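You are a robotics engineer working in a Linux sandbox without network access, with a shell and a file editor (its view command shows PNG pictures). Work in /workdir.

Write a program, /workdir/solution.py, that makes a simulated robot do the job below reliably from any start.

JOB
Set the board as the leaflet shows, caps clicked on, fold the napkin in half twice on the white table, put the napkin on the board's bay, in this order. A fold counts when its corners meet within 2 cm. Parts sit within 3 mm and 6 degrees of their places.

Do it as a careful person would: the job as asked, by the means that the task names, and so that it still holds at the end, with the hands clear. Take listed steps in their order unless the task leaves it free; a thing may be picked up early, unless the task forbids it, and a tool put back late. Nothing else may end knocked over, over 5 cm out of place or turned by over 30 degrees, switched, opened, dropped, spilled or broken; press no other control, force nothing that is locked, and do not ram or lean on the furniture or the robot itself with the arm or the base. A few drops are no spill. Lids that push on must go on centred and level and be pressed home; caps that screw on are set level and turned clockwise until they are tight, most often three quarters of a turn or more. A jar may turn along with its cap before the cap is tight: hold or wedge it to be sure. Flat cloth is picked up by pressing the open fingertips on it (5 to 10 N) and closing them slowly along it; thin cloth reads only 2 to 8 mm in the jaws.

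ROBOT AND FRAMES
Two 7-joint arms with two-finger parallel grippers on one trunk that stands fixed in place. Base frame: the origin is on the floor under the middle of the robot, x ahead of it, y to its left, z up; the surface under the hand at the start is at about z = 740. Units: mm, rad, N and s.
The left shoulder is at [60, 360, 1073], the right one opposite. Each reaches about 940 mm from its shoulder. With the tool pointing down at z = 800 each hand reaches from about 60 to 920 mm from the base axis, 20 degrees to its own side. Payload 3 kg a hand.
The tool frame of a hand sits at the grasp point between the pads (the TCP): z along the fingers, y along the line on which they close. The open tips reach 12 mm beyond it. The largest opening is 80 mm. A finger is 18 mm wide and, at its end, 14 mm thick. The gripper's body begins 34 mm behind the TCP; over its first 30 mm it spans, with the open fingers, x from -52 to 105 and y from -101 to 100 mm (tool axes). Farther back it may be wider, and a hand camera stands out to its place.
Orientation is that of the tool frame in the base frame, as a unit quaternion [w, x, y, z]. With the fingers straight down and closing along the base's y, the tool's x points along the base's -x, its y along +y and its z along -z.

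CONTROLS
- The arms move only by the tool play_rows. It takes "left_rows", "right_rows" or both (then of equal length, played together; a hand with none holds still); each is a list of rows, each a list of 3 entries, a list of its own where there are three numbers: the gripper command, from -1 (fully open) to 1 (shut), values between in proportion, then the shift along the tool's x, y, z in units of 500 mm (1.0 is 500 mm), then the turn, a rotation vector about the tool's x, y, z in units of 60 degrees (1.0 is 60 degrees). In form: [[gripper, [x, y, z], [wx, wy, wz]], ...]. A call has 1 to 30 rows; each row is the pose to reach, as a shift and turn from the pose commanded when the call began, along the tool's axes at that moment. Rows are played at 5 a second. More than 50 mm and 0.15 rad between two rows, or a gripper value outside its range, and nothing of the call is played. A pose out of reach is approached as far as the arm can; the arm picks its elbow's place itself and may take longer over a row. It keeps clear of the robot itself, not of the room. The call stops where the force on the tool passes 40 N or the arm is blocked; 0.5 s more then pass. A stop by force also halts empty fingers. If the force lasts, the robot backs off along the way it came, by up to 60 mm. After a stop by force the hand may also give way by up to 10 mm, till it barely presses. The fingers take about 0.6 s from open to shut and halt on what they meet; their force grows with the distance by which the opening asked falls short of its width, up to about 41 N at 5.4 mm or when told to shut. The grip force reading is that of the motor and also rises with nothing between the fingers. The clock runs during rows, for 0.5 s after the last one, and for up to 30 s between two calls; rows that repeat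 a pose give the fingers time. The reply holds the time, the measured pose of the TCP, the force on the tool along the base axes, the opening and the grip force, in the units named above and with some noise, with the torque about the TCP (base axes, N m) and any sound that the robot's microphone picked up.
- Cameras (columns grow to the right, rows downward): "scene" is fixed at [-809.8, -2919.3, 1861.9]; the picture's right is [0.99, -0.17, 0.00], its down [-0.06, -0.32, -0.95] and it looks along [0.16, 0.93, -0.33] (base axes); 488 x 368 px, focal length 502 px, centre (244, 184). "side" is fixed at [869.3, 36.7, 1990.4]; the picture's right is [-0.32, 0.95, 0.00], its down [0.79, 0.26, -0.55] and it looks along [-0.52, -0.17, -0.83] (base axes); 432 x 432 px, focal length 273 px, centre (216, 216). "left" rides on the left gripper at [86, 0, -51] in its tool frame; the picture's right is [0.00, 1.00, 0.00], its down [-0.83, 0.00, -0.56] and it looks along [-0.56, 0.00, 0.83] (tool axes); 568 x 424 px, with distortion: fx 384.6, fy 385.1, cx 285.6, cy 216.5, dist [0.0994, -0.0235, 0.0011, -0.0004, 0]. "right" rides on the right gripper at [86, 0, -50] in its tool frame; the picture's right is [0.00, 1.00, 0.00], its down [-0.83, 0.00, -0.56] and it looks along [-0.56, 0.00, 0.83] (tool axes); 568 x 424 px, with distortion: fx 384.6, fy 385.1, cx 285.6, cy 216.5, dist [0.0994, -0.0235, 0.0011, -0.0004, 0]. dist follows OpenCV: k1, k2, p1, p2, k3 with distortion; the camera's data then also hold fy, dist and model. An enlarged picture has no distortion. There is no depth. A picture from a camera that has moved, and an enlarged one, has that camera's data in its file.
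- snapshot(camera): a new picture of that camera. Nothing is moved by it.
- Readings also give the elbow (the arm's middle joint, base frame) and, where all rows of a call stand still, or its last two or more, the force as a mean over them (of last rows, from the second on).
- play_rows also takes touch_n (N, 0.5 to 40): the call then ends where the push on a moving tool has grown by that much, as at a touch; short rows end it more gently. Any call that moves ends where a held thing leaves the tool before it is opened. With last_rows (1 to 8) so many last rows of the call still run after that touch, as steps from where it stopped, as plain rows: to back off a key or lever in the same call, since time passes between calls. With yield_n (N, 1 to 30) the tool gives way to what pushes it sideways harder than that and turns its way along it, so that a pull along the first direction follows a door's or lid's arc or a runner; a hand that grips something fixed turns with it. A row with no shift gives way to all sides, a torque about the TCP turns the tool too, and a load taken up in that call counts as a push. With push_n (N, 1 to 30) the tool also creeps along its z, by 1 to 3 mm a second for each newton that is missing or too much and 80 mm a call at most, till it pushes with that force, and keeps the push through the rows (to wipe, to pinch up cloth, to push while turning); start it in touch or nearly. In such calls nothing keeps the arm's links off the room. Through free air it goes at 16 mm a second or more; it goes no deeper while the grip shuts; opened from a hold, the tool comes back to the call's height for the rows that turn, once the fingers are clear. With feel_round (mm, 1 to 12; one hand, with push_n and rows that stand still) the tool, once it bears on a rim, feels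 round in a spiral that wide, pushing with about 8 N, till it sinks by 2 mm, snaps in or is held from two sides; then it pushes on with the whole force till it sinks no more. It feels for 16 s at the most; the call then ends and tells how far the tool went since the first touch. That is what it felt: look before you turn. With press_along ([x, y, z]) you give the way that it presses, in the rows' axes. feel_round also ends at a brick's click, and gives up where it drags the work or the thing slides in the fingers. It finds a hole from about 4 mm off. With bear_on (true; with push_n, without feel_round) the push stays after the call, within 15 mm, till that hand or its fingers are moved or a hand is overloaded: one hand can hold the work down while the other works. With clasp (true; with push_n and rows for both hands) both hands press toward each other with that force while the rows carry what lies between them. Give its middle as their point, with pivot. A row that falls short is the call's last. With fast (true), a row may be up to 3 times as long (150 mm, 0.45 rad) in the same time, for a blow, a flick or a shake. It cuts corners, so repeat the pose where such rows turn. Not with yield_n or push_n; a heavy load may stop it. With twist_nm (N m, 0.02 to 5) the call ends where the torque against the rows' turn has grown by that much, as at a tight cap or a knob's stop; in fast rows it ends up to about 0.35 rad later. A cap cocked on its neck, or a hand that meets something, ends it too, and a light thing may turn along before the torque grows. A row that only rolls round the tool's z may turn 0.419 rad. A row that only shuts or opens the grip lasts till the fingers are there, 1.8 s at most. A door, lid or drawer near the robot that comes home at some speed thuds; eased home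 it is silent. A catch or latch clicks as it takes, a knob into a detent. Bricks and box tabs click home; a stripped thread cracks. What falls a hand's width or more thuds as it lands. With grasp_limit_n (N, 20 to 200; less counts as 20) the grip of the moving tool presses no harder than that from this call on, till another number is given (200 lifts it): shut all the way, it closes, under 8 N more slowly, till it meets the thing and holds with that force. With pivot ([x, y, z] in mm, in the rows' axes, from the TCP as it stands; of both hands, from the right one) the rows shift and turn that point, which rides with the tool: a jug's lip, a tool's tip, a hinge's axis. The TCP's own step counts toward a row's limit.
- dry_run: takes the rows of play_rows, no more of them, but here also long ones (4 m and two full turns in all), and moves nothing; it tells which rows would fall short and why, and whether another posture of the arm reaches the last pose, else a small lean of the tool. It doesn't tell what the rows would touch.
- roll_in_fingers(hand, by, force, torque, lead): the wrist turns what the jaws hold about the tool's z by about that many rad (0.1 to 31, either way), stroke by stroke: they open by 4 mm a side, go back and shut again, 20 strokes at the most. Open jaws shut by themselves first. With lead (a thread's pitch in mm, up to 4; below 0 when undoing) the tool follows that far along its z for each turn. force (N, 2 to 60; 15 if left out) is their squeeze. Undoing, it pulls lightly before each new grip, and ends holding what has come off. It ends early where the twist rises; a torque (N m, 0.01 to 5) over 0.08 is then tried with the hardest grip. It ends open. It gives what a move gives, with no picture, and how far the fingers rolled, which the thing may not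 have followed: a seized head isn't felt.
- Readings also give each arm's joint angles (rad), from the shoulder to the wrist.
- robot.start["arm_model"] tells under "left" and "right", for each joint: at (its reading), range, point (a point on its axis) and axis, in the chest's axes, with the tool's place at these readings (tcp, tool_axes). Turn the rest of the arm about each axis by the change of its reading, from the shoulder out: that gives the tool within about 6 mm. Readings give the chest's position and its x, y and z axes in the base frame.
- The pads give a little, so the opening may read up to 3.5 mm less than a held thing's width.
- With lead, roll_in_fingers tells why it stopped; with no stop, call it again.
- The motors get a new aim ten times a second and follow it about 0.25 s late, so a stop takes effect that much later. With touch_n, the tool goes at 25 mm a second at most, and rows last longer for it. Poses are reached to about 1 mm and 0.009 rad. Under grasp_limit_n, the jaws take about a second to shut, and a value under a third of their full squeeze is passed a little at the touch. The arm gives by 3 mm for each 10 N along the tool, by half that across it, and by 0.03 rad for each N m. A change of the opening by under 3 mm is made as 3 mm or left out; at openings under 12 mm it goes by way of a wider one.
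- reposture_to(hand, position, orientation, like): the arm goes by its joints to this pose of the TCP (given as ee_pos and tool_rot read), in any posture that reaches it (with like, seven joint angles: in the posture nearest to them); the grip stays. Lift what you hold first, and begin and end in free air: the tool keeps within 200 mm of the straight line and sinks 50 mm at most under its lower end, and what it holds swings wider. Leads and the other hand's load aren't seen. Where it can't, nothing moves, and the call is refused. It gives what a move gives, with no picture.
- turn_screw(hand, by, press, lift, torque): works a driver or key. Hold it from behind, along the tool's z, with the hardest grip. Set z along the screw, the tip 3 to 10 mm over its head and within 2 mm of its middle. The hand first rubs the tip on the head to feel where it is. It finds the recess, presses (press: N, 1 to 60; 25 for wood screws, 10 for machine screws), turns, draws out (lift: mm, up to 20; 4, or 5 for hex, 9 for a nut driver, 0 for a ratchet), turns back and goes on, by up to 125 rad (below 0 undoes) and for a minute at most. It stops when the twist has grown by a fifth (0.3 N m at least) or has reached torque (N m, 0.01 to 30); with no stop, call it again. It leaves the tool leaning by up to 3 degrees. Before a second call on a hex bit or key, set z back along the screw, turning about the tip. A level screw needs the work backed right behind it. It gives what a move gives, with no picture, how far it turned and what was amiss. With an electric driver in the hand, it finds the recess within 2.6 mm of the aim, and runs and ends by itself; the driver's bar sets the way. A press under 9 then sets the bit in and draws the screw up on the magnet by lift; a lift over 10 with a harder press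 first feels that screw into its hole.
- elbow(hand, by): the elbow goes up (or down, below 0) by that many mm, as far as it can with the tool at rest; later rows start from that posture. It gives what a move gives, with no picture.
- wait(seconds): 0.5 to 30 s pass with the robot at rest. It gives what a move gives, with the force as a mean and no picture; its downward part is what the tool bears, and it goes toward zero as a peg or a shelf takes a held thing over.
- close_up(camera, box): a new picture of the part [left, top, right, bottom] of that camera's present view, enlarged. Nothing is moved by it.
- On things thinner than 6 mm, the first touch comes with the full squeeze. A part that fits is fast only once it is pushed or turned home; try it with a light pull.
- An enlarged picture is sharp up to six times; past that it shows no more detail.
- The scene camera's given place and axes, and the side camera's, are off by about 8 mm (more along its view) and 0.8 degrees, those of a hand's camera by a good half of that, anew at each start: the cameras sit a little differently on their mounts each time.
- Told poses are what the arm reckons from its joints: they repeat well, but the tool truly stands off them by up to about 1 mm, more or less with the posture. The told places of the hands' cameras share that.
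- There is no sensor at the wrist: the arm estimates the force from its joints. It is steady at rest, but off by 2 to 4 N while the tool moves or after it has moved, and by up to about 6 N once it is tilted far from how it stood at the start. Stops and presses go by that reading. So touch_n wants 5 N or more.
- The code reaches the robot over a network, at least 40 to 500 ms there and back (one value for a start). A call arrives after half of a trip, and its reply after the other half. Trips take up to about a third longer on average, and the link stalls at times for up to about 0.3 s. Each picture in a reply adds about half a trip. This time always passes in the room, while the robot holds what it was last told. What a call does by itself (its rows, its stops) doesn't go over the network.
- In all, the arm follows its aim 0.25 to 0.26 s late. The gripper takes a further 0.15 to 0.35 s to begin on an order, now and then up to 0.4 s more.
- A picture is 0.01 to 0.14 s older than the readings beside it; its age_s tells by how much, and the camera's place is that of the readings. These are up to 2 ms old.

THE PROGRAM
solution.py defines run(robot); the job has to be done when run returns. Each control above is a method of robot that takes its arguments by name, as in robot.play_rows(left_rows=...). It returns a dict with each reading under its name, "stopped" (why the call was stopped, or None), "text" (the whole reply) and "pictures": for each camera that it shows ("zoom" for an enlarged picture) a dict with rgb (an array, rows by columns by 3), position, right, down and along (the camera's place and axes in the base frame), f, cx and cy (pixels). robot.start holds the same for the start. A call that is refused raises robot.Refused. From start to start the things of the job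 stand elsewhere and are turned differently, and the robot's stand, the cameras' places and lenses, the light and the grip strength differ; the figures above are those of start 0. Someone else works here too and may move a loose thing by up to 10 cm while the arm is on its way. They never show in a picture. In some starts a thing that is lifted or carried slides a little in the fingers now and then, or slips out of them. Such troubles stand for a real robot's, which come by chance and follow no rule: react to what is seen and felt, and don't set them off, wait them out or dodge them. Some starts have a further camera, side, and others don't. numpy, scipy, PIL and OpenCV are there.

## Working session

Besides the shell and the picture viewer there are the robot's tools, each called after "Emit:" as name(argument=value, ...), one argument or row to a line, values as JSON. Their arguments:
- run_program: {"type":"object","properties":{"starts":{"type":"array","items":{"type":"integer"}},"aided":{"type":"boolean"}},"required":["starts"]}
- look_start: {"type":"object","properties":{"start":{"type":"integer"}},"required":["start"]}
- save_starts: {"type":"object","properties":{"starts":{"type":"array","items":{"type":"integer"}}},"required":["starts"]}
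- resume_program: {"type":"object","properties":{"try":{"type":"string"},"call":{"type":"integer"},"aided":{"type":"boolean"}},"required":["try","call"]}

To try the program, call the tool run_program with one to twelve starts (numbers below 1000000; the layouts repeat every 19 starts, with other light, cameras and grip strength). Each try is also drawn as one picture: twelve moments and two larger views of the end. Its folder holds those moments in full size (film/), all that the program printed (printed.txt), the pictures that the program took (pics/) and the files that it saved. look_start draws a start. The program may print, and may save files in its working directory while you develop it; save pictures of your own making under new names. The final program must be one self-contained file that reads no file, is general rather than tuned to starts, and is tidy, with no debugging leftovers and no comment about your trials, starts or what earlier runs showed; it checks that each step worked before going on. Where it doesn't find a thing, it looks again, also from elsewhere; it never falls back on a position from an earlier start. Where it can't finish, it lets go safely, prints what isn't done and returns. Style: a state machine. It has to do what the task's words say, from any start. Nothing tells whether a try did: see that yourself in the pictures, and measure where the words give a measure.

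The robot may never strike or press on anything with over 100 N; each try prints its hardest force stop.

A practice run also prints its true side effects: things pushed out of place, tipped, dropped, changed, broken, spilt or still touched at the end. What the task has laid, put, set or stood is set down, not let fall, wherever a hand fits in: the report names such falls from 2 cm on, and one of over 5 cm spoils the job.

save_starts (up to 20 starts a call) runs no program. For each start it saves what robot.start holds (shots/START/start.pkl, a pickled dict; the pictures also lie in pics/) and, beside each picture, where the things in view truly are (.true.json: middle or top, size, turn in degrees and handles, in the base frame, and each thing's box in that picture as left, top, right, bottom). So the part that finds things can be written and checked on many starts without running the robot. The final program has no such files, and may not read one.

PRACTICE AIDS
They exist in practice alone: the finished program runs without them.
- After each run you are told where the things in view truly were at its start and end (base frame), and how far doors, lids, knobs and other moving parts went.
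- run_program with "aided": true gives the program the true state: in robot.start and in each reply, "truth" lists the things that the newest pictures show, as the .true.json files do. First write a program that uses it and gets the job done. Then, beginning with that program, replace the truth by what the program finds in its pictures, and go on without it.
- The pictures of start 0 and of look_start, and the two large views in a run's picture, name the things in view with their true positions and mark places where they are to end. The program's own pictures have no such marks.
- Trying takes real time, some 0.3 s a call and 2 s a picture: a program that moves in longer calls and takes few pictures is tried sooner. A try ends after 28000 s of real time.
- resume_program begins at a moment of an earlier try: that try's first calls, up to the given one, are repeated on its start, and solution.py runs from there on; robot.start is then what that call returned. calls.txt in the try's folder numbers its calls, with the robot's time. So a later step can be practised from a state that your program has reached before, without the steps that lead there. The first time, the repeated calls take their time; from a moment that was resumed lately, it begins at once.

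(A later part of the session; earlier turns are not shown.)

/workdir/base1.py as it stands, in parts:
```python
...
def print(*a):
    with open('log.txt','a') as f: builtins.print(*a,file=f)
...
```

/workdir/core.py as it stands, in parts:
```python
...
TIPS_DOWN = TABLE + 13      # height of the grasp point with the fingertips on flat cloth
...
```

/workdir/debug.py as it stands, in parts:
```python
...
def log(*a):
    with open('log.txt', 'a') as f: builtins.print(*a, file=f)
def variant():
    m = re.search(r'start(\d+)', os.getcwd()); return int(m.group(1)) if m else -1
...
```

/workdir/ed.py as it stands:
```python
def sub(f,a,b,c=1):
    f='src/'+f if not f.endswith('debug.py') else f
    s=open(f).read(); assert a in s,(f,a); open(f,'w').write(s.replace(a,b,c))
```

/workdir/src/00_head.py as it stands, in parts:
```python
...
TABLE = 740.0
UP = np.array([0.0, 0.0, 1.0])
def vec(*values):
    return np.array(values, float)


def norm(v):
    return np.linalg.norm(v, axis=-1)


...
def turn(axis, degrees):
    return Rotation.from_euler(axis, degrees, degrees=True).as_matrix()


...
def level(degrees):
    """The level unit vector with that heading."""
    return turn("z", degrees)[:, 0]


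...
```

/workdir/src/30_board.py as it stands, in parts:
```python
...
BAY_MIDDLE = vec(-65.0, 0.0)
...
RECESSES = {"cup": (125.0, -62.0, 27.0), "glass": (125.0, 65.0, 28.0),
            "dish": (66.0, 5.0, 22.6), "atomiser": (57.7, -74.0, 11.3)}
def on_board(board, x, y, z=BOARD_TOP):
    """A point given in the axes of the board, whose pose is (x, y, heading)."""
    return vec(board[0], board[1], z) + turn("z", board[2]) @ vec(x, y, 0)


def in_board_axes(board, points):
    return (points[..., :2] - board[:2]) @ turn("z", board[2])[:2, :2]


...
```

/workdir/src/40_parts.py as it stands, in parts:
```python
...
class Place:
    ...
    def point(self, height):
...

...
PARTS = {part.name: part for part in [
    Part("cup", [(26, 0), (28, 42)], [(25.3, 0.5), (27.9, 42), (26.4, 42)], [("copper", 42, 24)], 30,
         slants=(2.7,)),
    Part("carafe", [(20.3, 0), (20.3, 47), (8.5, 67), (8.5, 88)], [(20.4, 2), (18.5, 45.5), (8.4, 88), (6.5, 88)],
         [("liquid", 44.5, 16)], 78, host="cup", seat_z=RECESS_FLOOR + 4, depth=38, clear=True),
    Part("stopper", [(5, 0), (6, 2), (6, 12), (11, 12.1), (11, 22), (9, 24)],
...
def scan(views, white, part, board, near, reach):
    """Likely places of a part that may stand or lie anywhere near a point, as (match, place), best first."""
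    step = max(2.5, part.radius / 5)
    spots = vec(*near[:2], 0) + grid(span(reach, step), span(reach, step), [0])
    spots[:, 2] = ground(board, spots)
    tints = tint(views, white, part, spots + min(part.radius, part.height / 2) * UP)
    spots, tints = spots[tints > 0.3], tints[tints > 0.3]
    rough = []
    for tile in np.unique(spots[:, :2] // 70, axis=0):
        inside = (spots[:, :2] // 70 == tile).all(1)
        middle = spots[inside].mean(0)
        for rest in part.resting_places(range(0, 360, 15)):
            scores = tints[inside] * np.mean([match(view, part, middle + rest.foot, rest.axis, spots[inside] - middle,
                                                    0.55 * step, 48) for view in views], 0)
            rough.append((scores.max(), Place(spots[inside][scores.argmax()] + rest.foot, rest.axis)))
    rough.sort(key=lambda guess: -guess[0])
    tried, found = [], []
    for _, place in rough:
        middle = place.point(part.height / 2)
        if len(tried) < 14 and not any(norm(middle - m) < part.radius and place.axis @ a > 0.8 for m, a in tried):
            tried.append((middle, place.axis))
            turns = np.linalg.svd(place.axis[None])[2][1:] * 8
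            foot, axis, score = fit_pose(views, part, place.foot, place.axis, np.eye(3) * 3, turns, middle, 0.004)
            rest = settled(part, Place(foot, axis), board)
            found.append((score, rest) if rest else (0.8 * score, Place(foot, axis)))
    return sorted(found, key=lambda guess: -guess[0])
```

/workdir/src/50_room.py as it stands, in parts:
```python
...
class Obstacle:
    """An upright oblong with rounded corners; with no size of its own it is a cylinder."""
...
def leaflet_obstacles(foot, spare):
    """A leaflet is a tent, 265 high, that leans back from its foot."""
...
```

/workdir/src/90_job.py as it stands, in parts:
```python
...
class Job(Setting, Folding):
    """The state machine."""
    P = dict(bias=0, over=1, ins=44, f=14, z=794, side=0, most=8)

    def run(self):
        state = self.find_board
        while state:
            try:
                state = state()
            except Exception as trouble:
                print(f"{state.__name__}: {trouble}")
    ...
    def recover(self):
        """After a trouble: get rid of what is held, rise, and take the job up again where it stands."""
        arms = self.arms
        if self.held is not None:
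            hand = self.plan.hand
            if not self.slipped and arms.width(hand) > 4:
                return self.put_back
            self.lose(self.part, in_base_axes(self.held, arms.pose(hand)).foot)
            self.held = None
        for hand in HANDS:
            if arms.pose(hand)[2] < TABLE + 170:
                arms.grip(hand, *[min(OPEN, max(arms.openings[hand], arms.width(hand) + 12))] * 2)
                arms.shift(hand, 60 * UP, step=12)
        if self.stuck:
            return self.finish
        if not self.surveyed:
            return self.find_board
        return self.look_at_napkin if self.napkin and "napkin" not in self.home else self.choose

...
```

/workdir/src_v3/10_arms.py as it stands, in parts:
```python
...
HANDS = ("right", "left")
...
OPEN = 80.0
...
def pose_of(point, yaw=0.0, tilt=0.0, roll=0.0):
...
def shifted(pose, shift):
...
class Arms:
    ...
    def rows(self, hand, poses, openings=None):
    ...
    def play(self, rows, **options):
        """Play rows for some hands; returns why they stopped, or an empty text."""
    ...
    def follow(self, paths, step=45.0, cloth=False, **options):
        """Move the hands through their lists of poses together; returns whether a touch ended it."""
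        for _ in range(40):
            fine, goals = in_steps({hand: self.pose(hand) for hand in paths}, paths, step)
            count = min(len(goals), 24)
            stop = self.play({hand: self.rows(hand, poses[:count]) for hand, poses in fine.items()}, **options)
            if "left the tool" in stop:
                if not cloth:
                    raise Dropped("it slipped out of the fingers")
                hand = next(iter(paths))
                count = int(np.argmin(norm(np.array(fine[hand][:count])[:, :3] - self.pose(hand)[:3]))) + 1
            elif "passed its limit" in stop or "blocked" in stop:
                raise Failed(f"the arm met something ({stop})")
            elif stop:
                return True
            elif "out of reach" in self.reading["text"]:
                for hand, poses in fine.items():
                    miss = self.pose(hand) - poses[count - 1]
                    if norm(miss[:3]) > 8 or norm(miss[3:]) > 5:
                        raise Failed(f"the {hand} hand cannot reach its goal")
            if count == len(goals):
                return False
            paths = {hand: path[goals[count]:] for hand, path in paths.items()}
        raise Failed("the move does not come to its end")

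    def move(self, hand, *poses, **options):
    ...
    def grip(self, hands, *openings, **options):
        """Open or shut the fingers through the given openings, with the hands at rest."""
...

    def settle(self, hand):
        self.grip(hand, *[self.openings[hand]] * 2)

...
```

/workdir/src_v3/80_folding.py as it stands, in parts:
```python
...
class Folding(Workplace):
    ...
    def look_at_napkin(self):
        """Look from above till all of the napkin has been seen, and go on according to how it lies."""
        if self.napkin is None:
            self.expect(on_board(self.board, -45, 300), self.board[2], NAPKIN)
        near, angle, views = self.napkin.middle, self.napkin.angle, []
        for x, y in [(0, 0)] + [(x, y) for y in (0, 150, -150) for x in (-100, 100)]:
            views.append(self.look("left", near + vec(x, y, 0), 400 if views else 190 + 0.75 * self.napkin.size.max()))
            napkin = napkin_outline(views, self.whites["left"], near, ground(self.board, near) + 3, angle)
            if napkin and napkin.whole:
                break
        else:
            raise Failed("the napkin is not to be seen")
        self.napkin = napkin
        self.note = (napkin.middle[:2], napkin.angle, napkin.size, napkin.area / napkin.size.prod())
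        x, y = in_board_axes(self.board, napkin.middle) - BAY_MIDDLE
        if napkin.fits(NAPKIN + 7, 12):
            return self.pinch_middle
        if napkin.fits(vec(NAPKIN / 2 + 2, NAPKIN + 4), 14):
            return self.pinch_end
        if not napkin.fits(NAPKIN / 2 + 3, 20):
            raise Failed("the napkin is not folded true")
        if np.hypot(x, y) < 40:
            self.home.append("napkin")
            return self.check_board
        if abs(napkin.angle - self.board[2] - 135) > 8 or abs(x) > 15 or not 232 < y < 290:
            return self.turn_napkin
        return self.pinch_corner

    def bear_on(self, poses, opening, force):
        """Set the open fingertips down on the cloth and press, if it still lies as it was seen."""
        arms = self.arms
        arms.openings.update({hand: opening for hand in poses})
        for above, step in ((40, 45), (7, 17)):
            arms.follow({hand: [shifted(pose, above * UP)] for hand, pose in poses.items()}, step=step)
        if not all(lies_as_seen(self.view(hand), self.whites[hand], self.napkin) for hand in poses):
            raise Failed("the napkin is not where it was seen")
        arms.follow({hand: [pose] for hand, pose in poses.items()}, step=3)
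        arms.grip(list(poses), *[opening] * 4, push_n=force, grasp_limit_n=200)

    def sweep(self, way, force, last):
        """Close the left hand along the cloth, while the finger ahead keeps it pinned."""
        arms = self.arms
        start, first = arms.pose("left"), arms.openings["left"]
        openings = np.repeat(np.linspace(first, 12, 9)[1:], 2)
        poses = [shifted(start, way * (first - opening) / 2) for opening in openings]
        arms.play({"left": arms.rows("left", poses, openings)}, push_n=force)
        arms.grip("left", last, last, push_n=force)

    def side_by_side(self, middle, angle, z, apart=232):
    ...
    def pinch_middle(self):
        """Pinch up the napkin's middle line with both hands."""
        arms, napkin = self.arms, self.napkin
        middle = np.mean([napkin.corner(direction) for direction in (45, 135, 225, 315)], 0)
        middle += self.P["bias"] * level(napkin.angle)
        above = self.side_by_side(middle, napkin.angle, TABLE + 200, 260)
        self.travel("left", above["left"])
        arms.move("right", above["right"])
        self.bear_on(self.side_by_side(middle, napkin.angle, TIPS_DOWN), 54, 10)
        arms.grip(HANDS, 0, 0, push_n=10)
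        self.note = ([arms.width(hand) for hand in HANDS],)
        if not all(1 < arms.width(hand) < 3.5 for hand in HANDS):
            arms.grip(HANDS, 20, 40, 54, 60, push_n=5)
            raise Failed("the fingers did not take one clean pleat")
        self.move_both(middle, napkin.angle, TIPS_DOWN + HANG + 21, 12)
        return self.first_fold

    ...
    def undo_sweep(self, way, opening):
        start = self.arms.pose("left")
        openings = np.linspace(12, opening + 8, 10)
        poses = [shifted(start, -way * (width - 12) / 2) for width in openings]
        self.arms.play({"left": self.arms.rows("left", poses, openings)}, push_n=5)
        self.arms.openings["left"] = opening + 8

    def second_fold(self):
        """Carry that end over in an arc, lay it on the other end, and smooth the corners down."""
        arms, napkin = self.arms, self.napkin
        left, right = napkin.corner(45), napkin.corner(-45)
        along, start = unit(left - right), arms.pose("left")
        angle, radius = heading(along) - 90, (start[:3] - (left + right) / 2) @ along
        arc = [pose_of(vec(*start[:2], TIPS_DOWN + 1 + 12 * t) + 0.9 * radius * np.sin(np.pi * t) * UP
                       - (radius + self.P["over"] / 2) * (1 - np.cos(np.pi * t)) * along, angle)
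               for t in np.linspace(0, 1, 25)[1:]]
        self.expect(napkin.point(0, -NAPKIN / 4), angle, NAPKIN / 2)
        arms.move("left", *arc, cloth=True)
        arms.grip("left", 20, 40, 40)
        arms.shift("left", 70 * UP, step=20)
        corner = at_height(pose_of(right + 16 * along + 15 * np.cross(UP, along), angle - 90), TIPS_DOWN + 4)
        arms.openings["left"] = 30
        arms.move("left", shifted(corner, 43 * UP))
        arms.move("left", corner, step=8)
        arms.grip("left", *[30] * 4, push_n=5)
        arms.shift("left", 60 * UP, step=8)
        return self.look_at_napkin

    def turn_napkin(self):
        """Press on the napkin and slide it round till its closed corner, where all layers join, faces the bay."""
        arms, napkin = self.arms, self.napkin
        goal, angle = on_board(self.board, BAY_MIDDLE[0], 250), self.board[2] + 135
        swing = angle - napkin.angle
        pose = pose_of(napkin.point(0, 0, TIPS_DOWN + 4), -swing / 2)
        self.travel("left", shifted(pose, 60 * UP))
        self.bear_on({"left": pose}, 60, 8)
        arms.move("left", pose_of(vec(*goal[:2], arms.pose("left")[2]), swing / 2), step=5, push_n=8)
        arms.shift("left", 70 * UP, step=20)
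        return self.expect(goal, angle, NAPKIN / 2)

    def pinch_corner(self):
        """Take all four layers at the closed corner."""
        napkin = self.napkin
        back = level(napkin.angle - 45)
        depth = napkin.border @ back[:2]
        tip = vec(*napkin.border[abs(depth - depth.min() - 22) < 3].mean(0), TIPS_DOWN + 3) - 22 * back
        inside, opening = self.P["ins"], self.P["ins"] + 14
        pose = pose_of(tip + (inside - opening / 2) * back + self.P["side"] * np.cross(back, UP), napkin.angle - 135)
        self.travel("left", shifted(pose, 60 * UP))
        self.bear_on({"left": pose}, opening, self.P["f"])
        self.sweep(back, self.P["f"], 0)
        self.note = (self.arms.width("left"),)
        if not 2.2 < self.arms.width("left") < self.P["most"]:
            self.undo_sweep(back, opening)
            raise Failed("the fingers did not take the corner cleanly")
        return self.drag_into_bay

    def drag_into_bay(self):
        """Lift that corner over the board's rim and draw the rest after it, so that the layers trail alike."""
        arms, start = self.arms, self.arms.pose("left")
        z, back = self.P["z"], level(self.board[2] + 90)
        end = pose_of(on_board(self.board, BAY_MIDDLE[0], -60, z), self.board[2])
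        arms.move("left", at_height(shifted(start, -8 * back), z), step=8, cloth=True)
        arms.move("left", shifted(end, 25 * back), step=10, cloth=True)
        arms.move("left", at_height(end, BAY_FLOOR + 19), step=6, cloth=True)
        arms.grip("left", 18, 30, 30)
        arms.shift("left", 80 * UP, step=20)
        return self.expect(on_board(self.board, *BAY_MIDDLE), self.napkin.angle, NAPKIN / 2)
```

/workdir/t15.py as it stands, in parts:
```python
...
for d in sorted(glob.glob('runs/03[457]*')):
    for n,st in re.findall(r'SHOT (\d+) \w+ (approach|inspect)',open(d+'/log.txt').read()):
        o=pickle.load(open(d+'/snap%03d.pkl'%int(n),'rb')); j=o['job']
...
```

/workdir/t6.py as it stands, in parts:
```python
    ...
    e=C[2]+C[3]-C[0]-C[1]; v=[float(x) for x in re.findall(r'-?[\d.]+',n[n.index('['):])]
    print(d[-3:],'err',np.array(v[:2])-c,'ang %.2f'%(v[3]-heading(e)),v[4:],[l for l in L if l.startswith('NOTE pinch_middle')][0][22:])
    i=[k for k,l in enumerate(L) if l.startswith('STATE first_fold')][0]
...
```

```bash
cd /workdir
python - <<'E'
from ed import sub
sub('40_parts.py', '''    spots, tints = spots[tints > 0.3], tints[tints > 0.3]
''', '''    tints[norm(spots - on_board(board, *RECESSES["atomiser"][:2])) < 12] = 0    # that hole looks like a small part
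    spots, tints = spots[tints > 0.3], tints[tints > 0.3]
''')
sub('10_arms.py', '''    def settle(self, hand):''', '''    def bear_down(self, hands, force):
        """Lower hands that are about to touch, in small steps, till they push with that force."""
        def push(hand):
            return self.reading[f"{hand}_contact_force"][2]

        idle = {hand: np.clip(push(hand), -3, 1) for hand in hands}
        stiffness = {hand: 5.0 for hand in hands}
        for _ in range(12):
            before = {hand: push(hand) - idle[hand] for hand in hands}
            if all(abs(force - now) < 1.2 for now in before.values()):
                return
            steps = {hand: np.clip((force - before[hand]) / stiffness[hand], -1.5, 1.5) for hand in hands}
            self.play({hand: [[1 - 2 * self.openings[hand] / OPEN, [0, 0, steps[hand] / 500], [0, 0, 0]]] * 4
                       for hand in hands}, grasp_limit_n=200)
            for hand in hands:
                if abs(steps[hand]) > 0.4 and before[hand] > 2:
                    stiffness[hand] = np.clip((push(hand) - idle[hand] - before[hand]) / steps[hand], 2.5, 12)

    def settle(self, hand):''')
sub('80_folding.py', '''        arms.follow({hand: [pose] for hand, pose in poses.items()}, step=3)
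        arms.grip(list(poses), *[opening] * 4, push_n=force, grasp_limit_n=200)
''', '''        if self.P["own"]:
            arms.follow({hand: [shifted(pose, 2 * UP)] * 3 for hand, pose in poses.items()}, step=3)
            return arms.bear_down(list(poses), force)
        arms.follow({hand: [pose] for hand, pose in poses.items()}, step=3)
        arms.grip(list(poses), *[opening] * 4, push_n=force, grasp_limit_n=200)

    def pushing(self, force):
        return {} if self.P["own"] else dict(push_n=force)
''')
sub('80_folding.py', '''        arms.play({"left": arms.rows("left", poses, openings)}, push_n=force)
        arms.grip("left", last, last, push_n=force)
''', '''        arms.play({"left": arms.rows("left", poses, openings)}, **self.pushing(force))
        arms.grip("left", last, last, **self.pushing(force))
''')
sub('80_folding.py', '''TIPS_DOWN), 54, 10)
        arms.grip(HANDS, 0, 0, push_n=10)
''', '''TIPS_DOWN), self.P["w1"], 10)
        arms.grip(HANDS, 0, 0, **self.pushing(10))
''')
sub('80_folding.py', '''arms.grip(HANDS, 20, 40, 54, 60, push_n=5)''', '''arms.grip(HANDS, 20, 40, 54, 60, **self.pushing(5))''')
sub('80_folding.py', '''        self.arms.play({"left": self.arms.rows("left", poses, openings)}, push_n=5)''', '''        self.arms.play({"left": self.arms.rows("left", poses, openings)}, **self.pushing(5))''')
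sub('80_folding.py', '''        arms.move("left", corner, step=8)
        arms.grip("left", *[30] * 4, push_n=5)
''', '''        arms.move("left", corner, step=8)
        if self.P["own"]:
            arms.bear_down(["left"], 5)
        else:
            arms.grip("left", *[30] * 4, push_n=5)
''')
sub('80_folding.py', '''self.board[2] - 135) > 8''', '''self.board[2] - 135 - self.P["skew"]) > 8''')
sub('80_folding.py', '''250), self.board[2] + 135
''', '''250), self.board[2] + 135 + self.P["skew"]
''')
sub('80_folding.py', '''swing / 2), step=5, push_n=8)''', '''swing / 2), step=5, **self.pushing(8))''')
sub('80_folding.py', '''        inside, opening = self.P["ins"], self.P["ins"] + 14
        pose = pose_of(tip + (inside - opening / 2) * back + self.P["side"] * np.cross(back, UP), napkin.angle - 135)
''', '''        if self.P["dx"]:
            local = (napkin.border - napkin.middle[:2]) @ turn("z", napkin.angle)[:2, :2]
            x = np.percentile(local[:, 0], 10) + self.P["dx"]
            tip = napkin.point(x, local[abs(local[:, 0] - x - 15) < 10, 1].max(), TIPS_DOWN + 3)
        back = level(napkin.angle - 45 - self.P["sw"])
        inside, opening = self.P["ins"], self.P["ins"] + 14
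        pose = pose_of(tip + (inside - opening / 2) * back + self.P["side"] * np.cross(back, UP), napkin.angle - 135 - self.P["sw"])
''')
sub('80_folding.py', '''        end = pose_of(on_board(self.board, BAY_MIDDLE[0], -60, z), self.board[2])
''', '''        end = pose_of(on_board(self.board, BAY_MIDDLE[0], -60, z), self.board[2])
        if self.P["dx"]:
            end = pose_of(on_board(self.board, in_board_axes(self.board, start[:3])[0], -50, z), start[3])
''')
sub('90_job.py', '''side=0, most=8)''', '''side=0, most=8, own=0, w1=54, skew=0, sw=0, dx=0)''')
E
cat > h_mix.py <<'E'
def HOOK(job):
    var = dict(VAR.get(variant(), {})); log('PARAM', var); mode = var.pop('mode', 'cloth')
    job.P = {**Job.P, **BASE, **var}
    if mode == 'full': return
    if mode == 'cloth':
        def survey():
            job.home = list(PARTS); job.surveyed = True
            B = job.board
            job.fixed = leaflet_obstacles(vec(B[0] + 240, B[1] + 25, 0), 12) + [Obstacle(on_board(B, 0, -600), TABLE + 112, (600, 480), B[2]), Obstacle(on_board(B, 300, 300), TABLE + 112, (150, 400), B[2])]
            return job.look_at_napkin
        job.survey = survey
        job.check_board = lambda: None
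        recover = job.recover
        job.recover = lambda: recover() if job.tries['trouble'] < 3 else None
        return
    survey0 = job.survey
    def survey():
        n = survey0(); job.home = [p for p in PARTS if p not in mode.split()]
        return n
    job.survey = survey
    job.check_board = lambda: None
    recover = job.recover
    job.recover = lambda: recover() if job.tries['trouble'] < 4 else None
E
cat > h_var.py <<'E'
BASE = dict(own=1, w1=52)
A = dict(skew=15, sw=45, dx=20); B = dict(skew=15, sw=20, dx=12)
VAR = {670: dict(mode='atomiser cap'), 672: dict(mode='atomiser cap'), 691: A, 710: B, 663: A, 665: A, 671: A, 682: B, 684: B, 689: B, 690: A, 701: B}
E
cat > cs.py <<'E'
# cloth summary: python cs.py RUN [-v]
import sys,glob,re,numpy as np
for d in sorted(glob.glob('runs/'+sys.argv[1]+'*')):
    out=[]; par=''; prev=''; cur=''; fresh=False
    for l in open(d+'/log.txt'):
        if l.startswith('PARAM'): par=l[6:].strip().replace("'",'').replace(': ','=').replace(' ','')
        elif l.startswith('STATE'): prev,cur=cur,l.split()[1]; fresh=True
        elif l.startswith('  SHOT') and '[[' in l and cur=='look_at_napkin' and fresh:
            fresh=False
            C=np.array(eval(l[l.index('[['):l.index(']]')+2]))
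            sp=max(np.linalg.norm(a-b) for a in C for b in C)
            if sp>300: continue
            if sp>200: sp=min(max(np.linalg.norm(C[0]-C[3]),np.linalg.norm(C[1]-C[2])),max(np.linalg.norm(C[0]-C[1]),np.linalg.norm(C[3]-C[2]))); out.append('%s:%d'%(prev[:4],sp)); continue
            out.append('%s:%d'%(prev[:4],sp)+(str((C-C[2])[[0,1,3],:2].tolist()).replace(' ','').replace('],[',' ')[1:-1] if '-v' in sys.argv else ''))
        elif l.startswith('NOTE pinch'): out.append('w='+(l[l.index('['):].strip().replace(' ','') if 'middle' in l else l.split()[-1]))
        elif l.startswith('FAIL'): out.append('FAIL('+l[l.index('(')+2:][:36].strip()+')')
        elif 'STOP' in l and 'push on a moving' not in l and ('pinch' in cur or 'fold' in cur or 'napkin' in cur or 'drag' in cur): out.append('!'+('L' if 'left the' in l else 'F' if 'its limit' in l else l[l.index('STOP'):][:40].strip()))
    n=int(d.split('start')[1]); print(n,'L%d'%(n%19),par,' '.join(out))
E
./build.sh h_mix.py h_var.py; python t15.py 2>&1 | head -4 | cut -c1-250; python -c "
for n in (670,672,691,710,663,665,671,682,684,689,690,701): print(n,n%19,end='; ')"
```

```text
649 [599.0, -59.0, 765.0] 7s [(0.39, [598.0, -58.0, 765.0], np.float64(1.0)), (0.35, [682.0, 25.0, 763.0], np.float64(0.44)), (0.33, [682.0, -145.0, 764.0], np.float64(0.0))]
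651 [499.0, -161.0, 765.0] 8s [(0.37, [497.0, -162.0, 765.0], np.float64(1.0)), (0.36, [416.0, -46.0, 750.0], np.float64(0.44)), (0.32, [577.0, -67.0, 763.0], np.float64(0.44))]
655 [551.0, -109.0, 765.0] 7s [(0.42, [551.0, -107.0, 765.0], np.float64(1.0)), (0.33, [631.0, -195.0, 763.0], np.float64(0.44)), (0.33, [641.0, -15.0, 763.0], np.float64(0.44))]
654 [671.0, 9.0, 753.0] 5s [(0.47, [671.0, 7.0, 752.0], np.float64(1.0)), (0.32, [672.0, 3.0, 753.0], np.float64(0.86)), (0.32, [674.0, 4.0, 752.0], np.float64(0.85))]
670 5; 672 7; 691 7; 710 7; 663 17; 665 0; 671 6; 682 17; 684 0; 689 5; 690 6; 701 17; 
```

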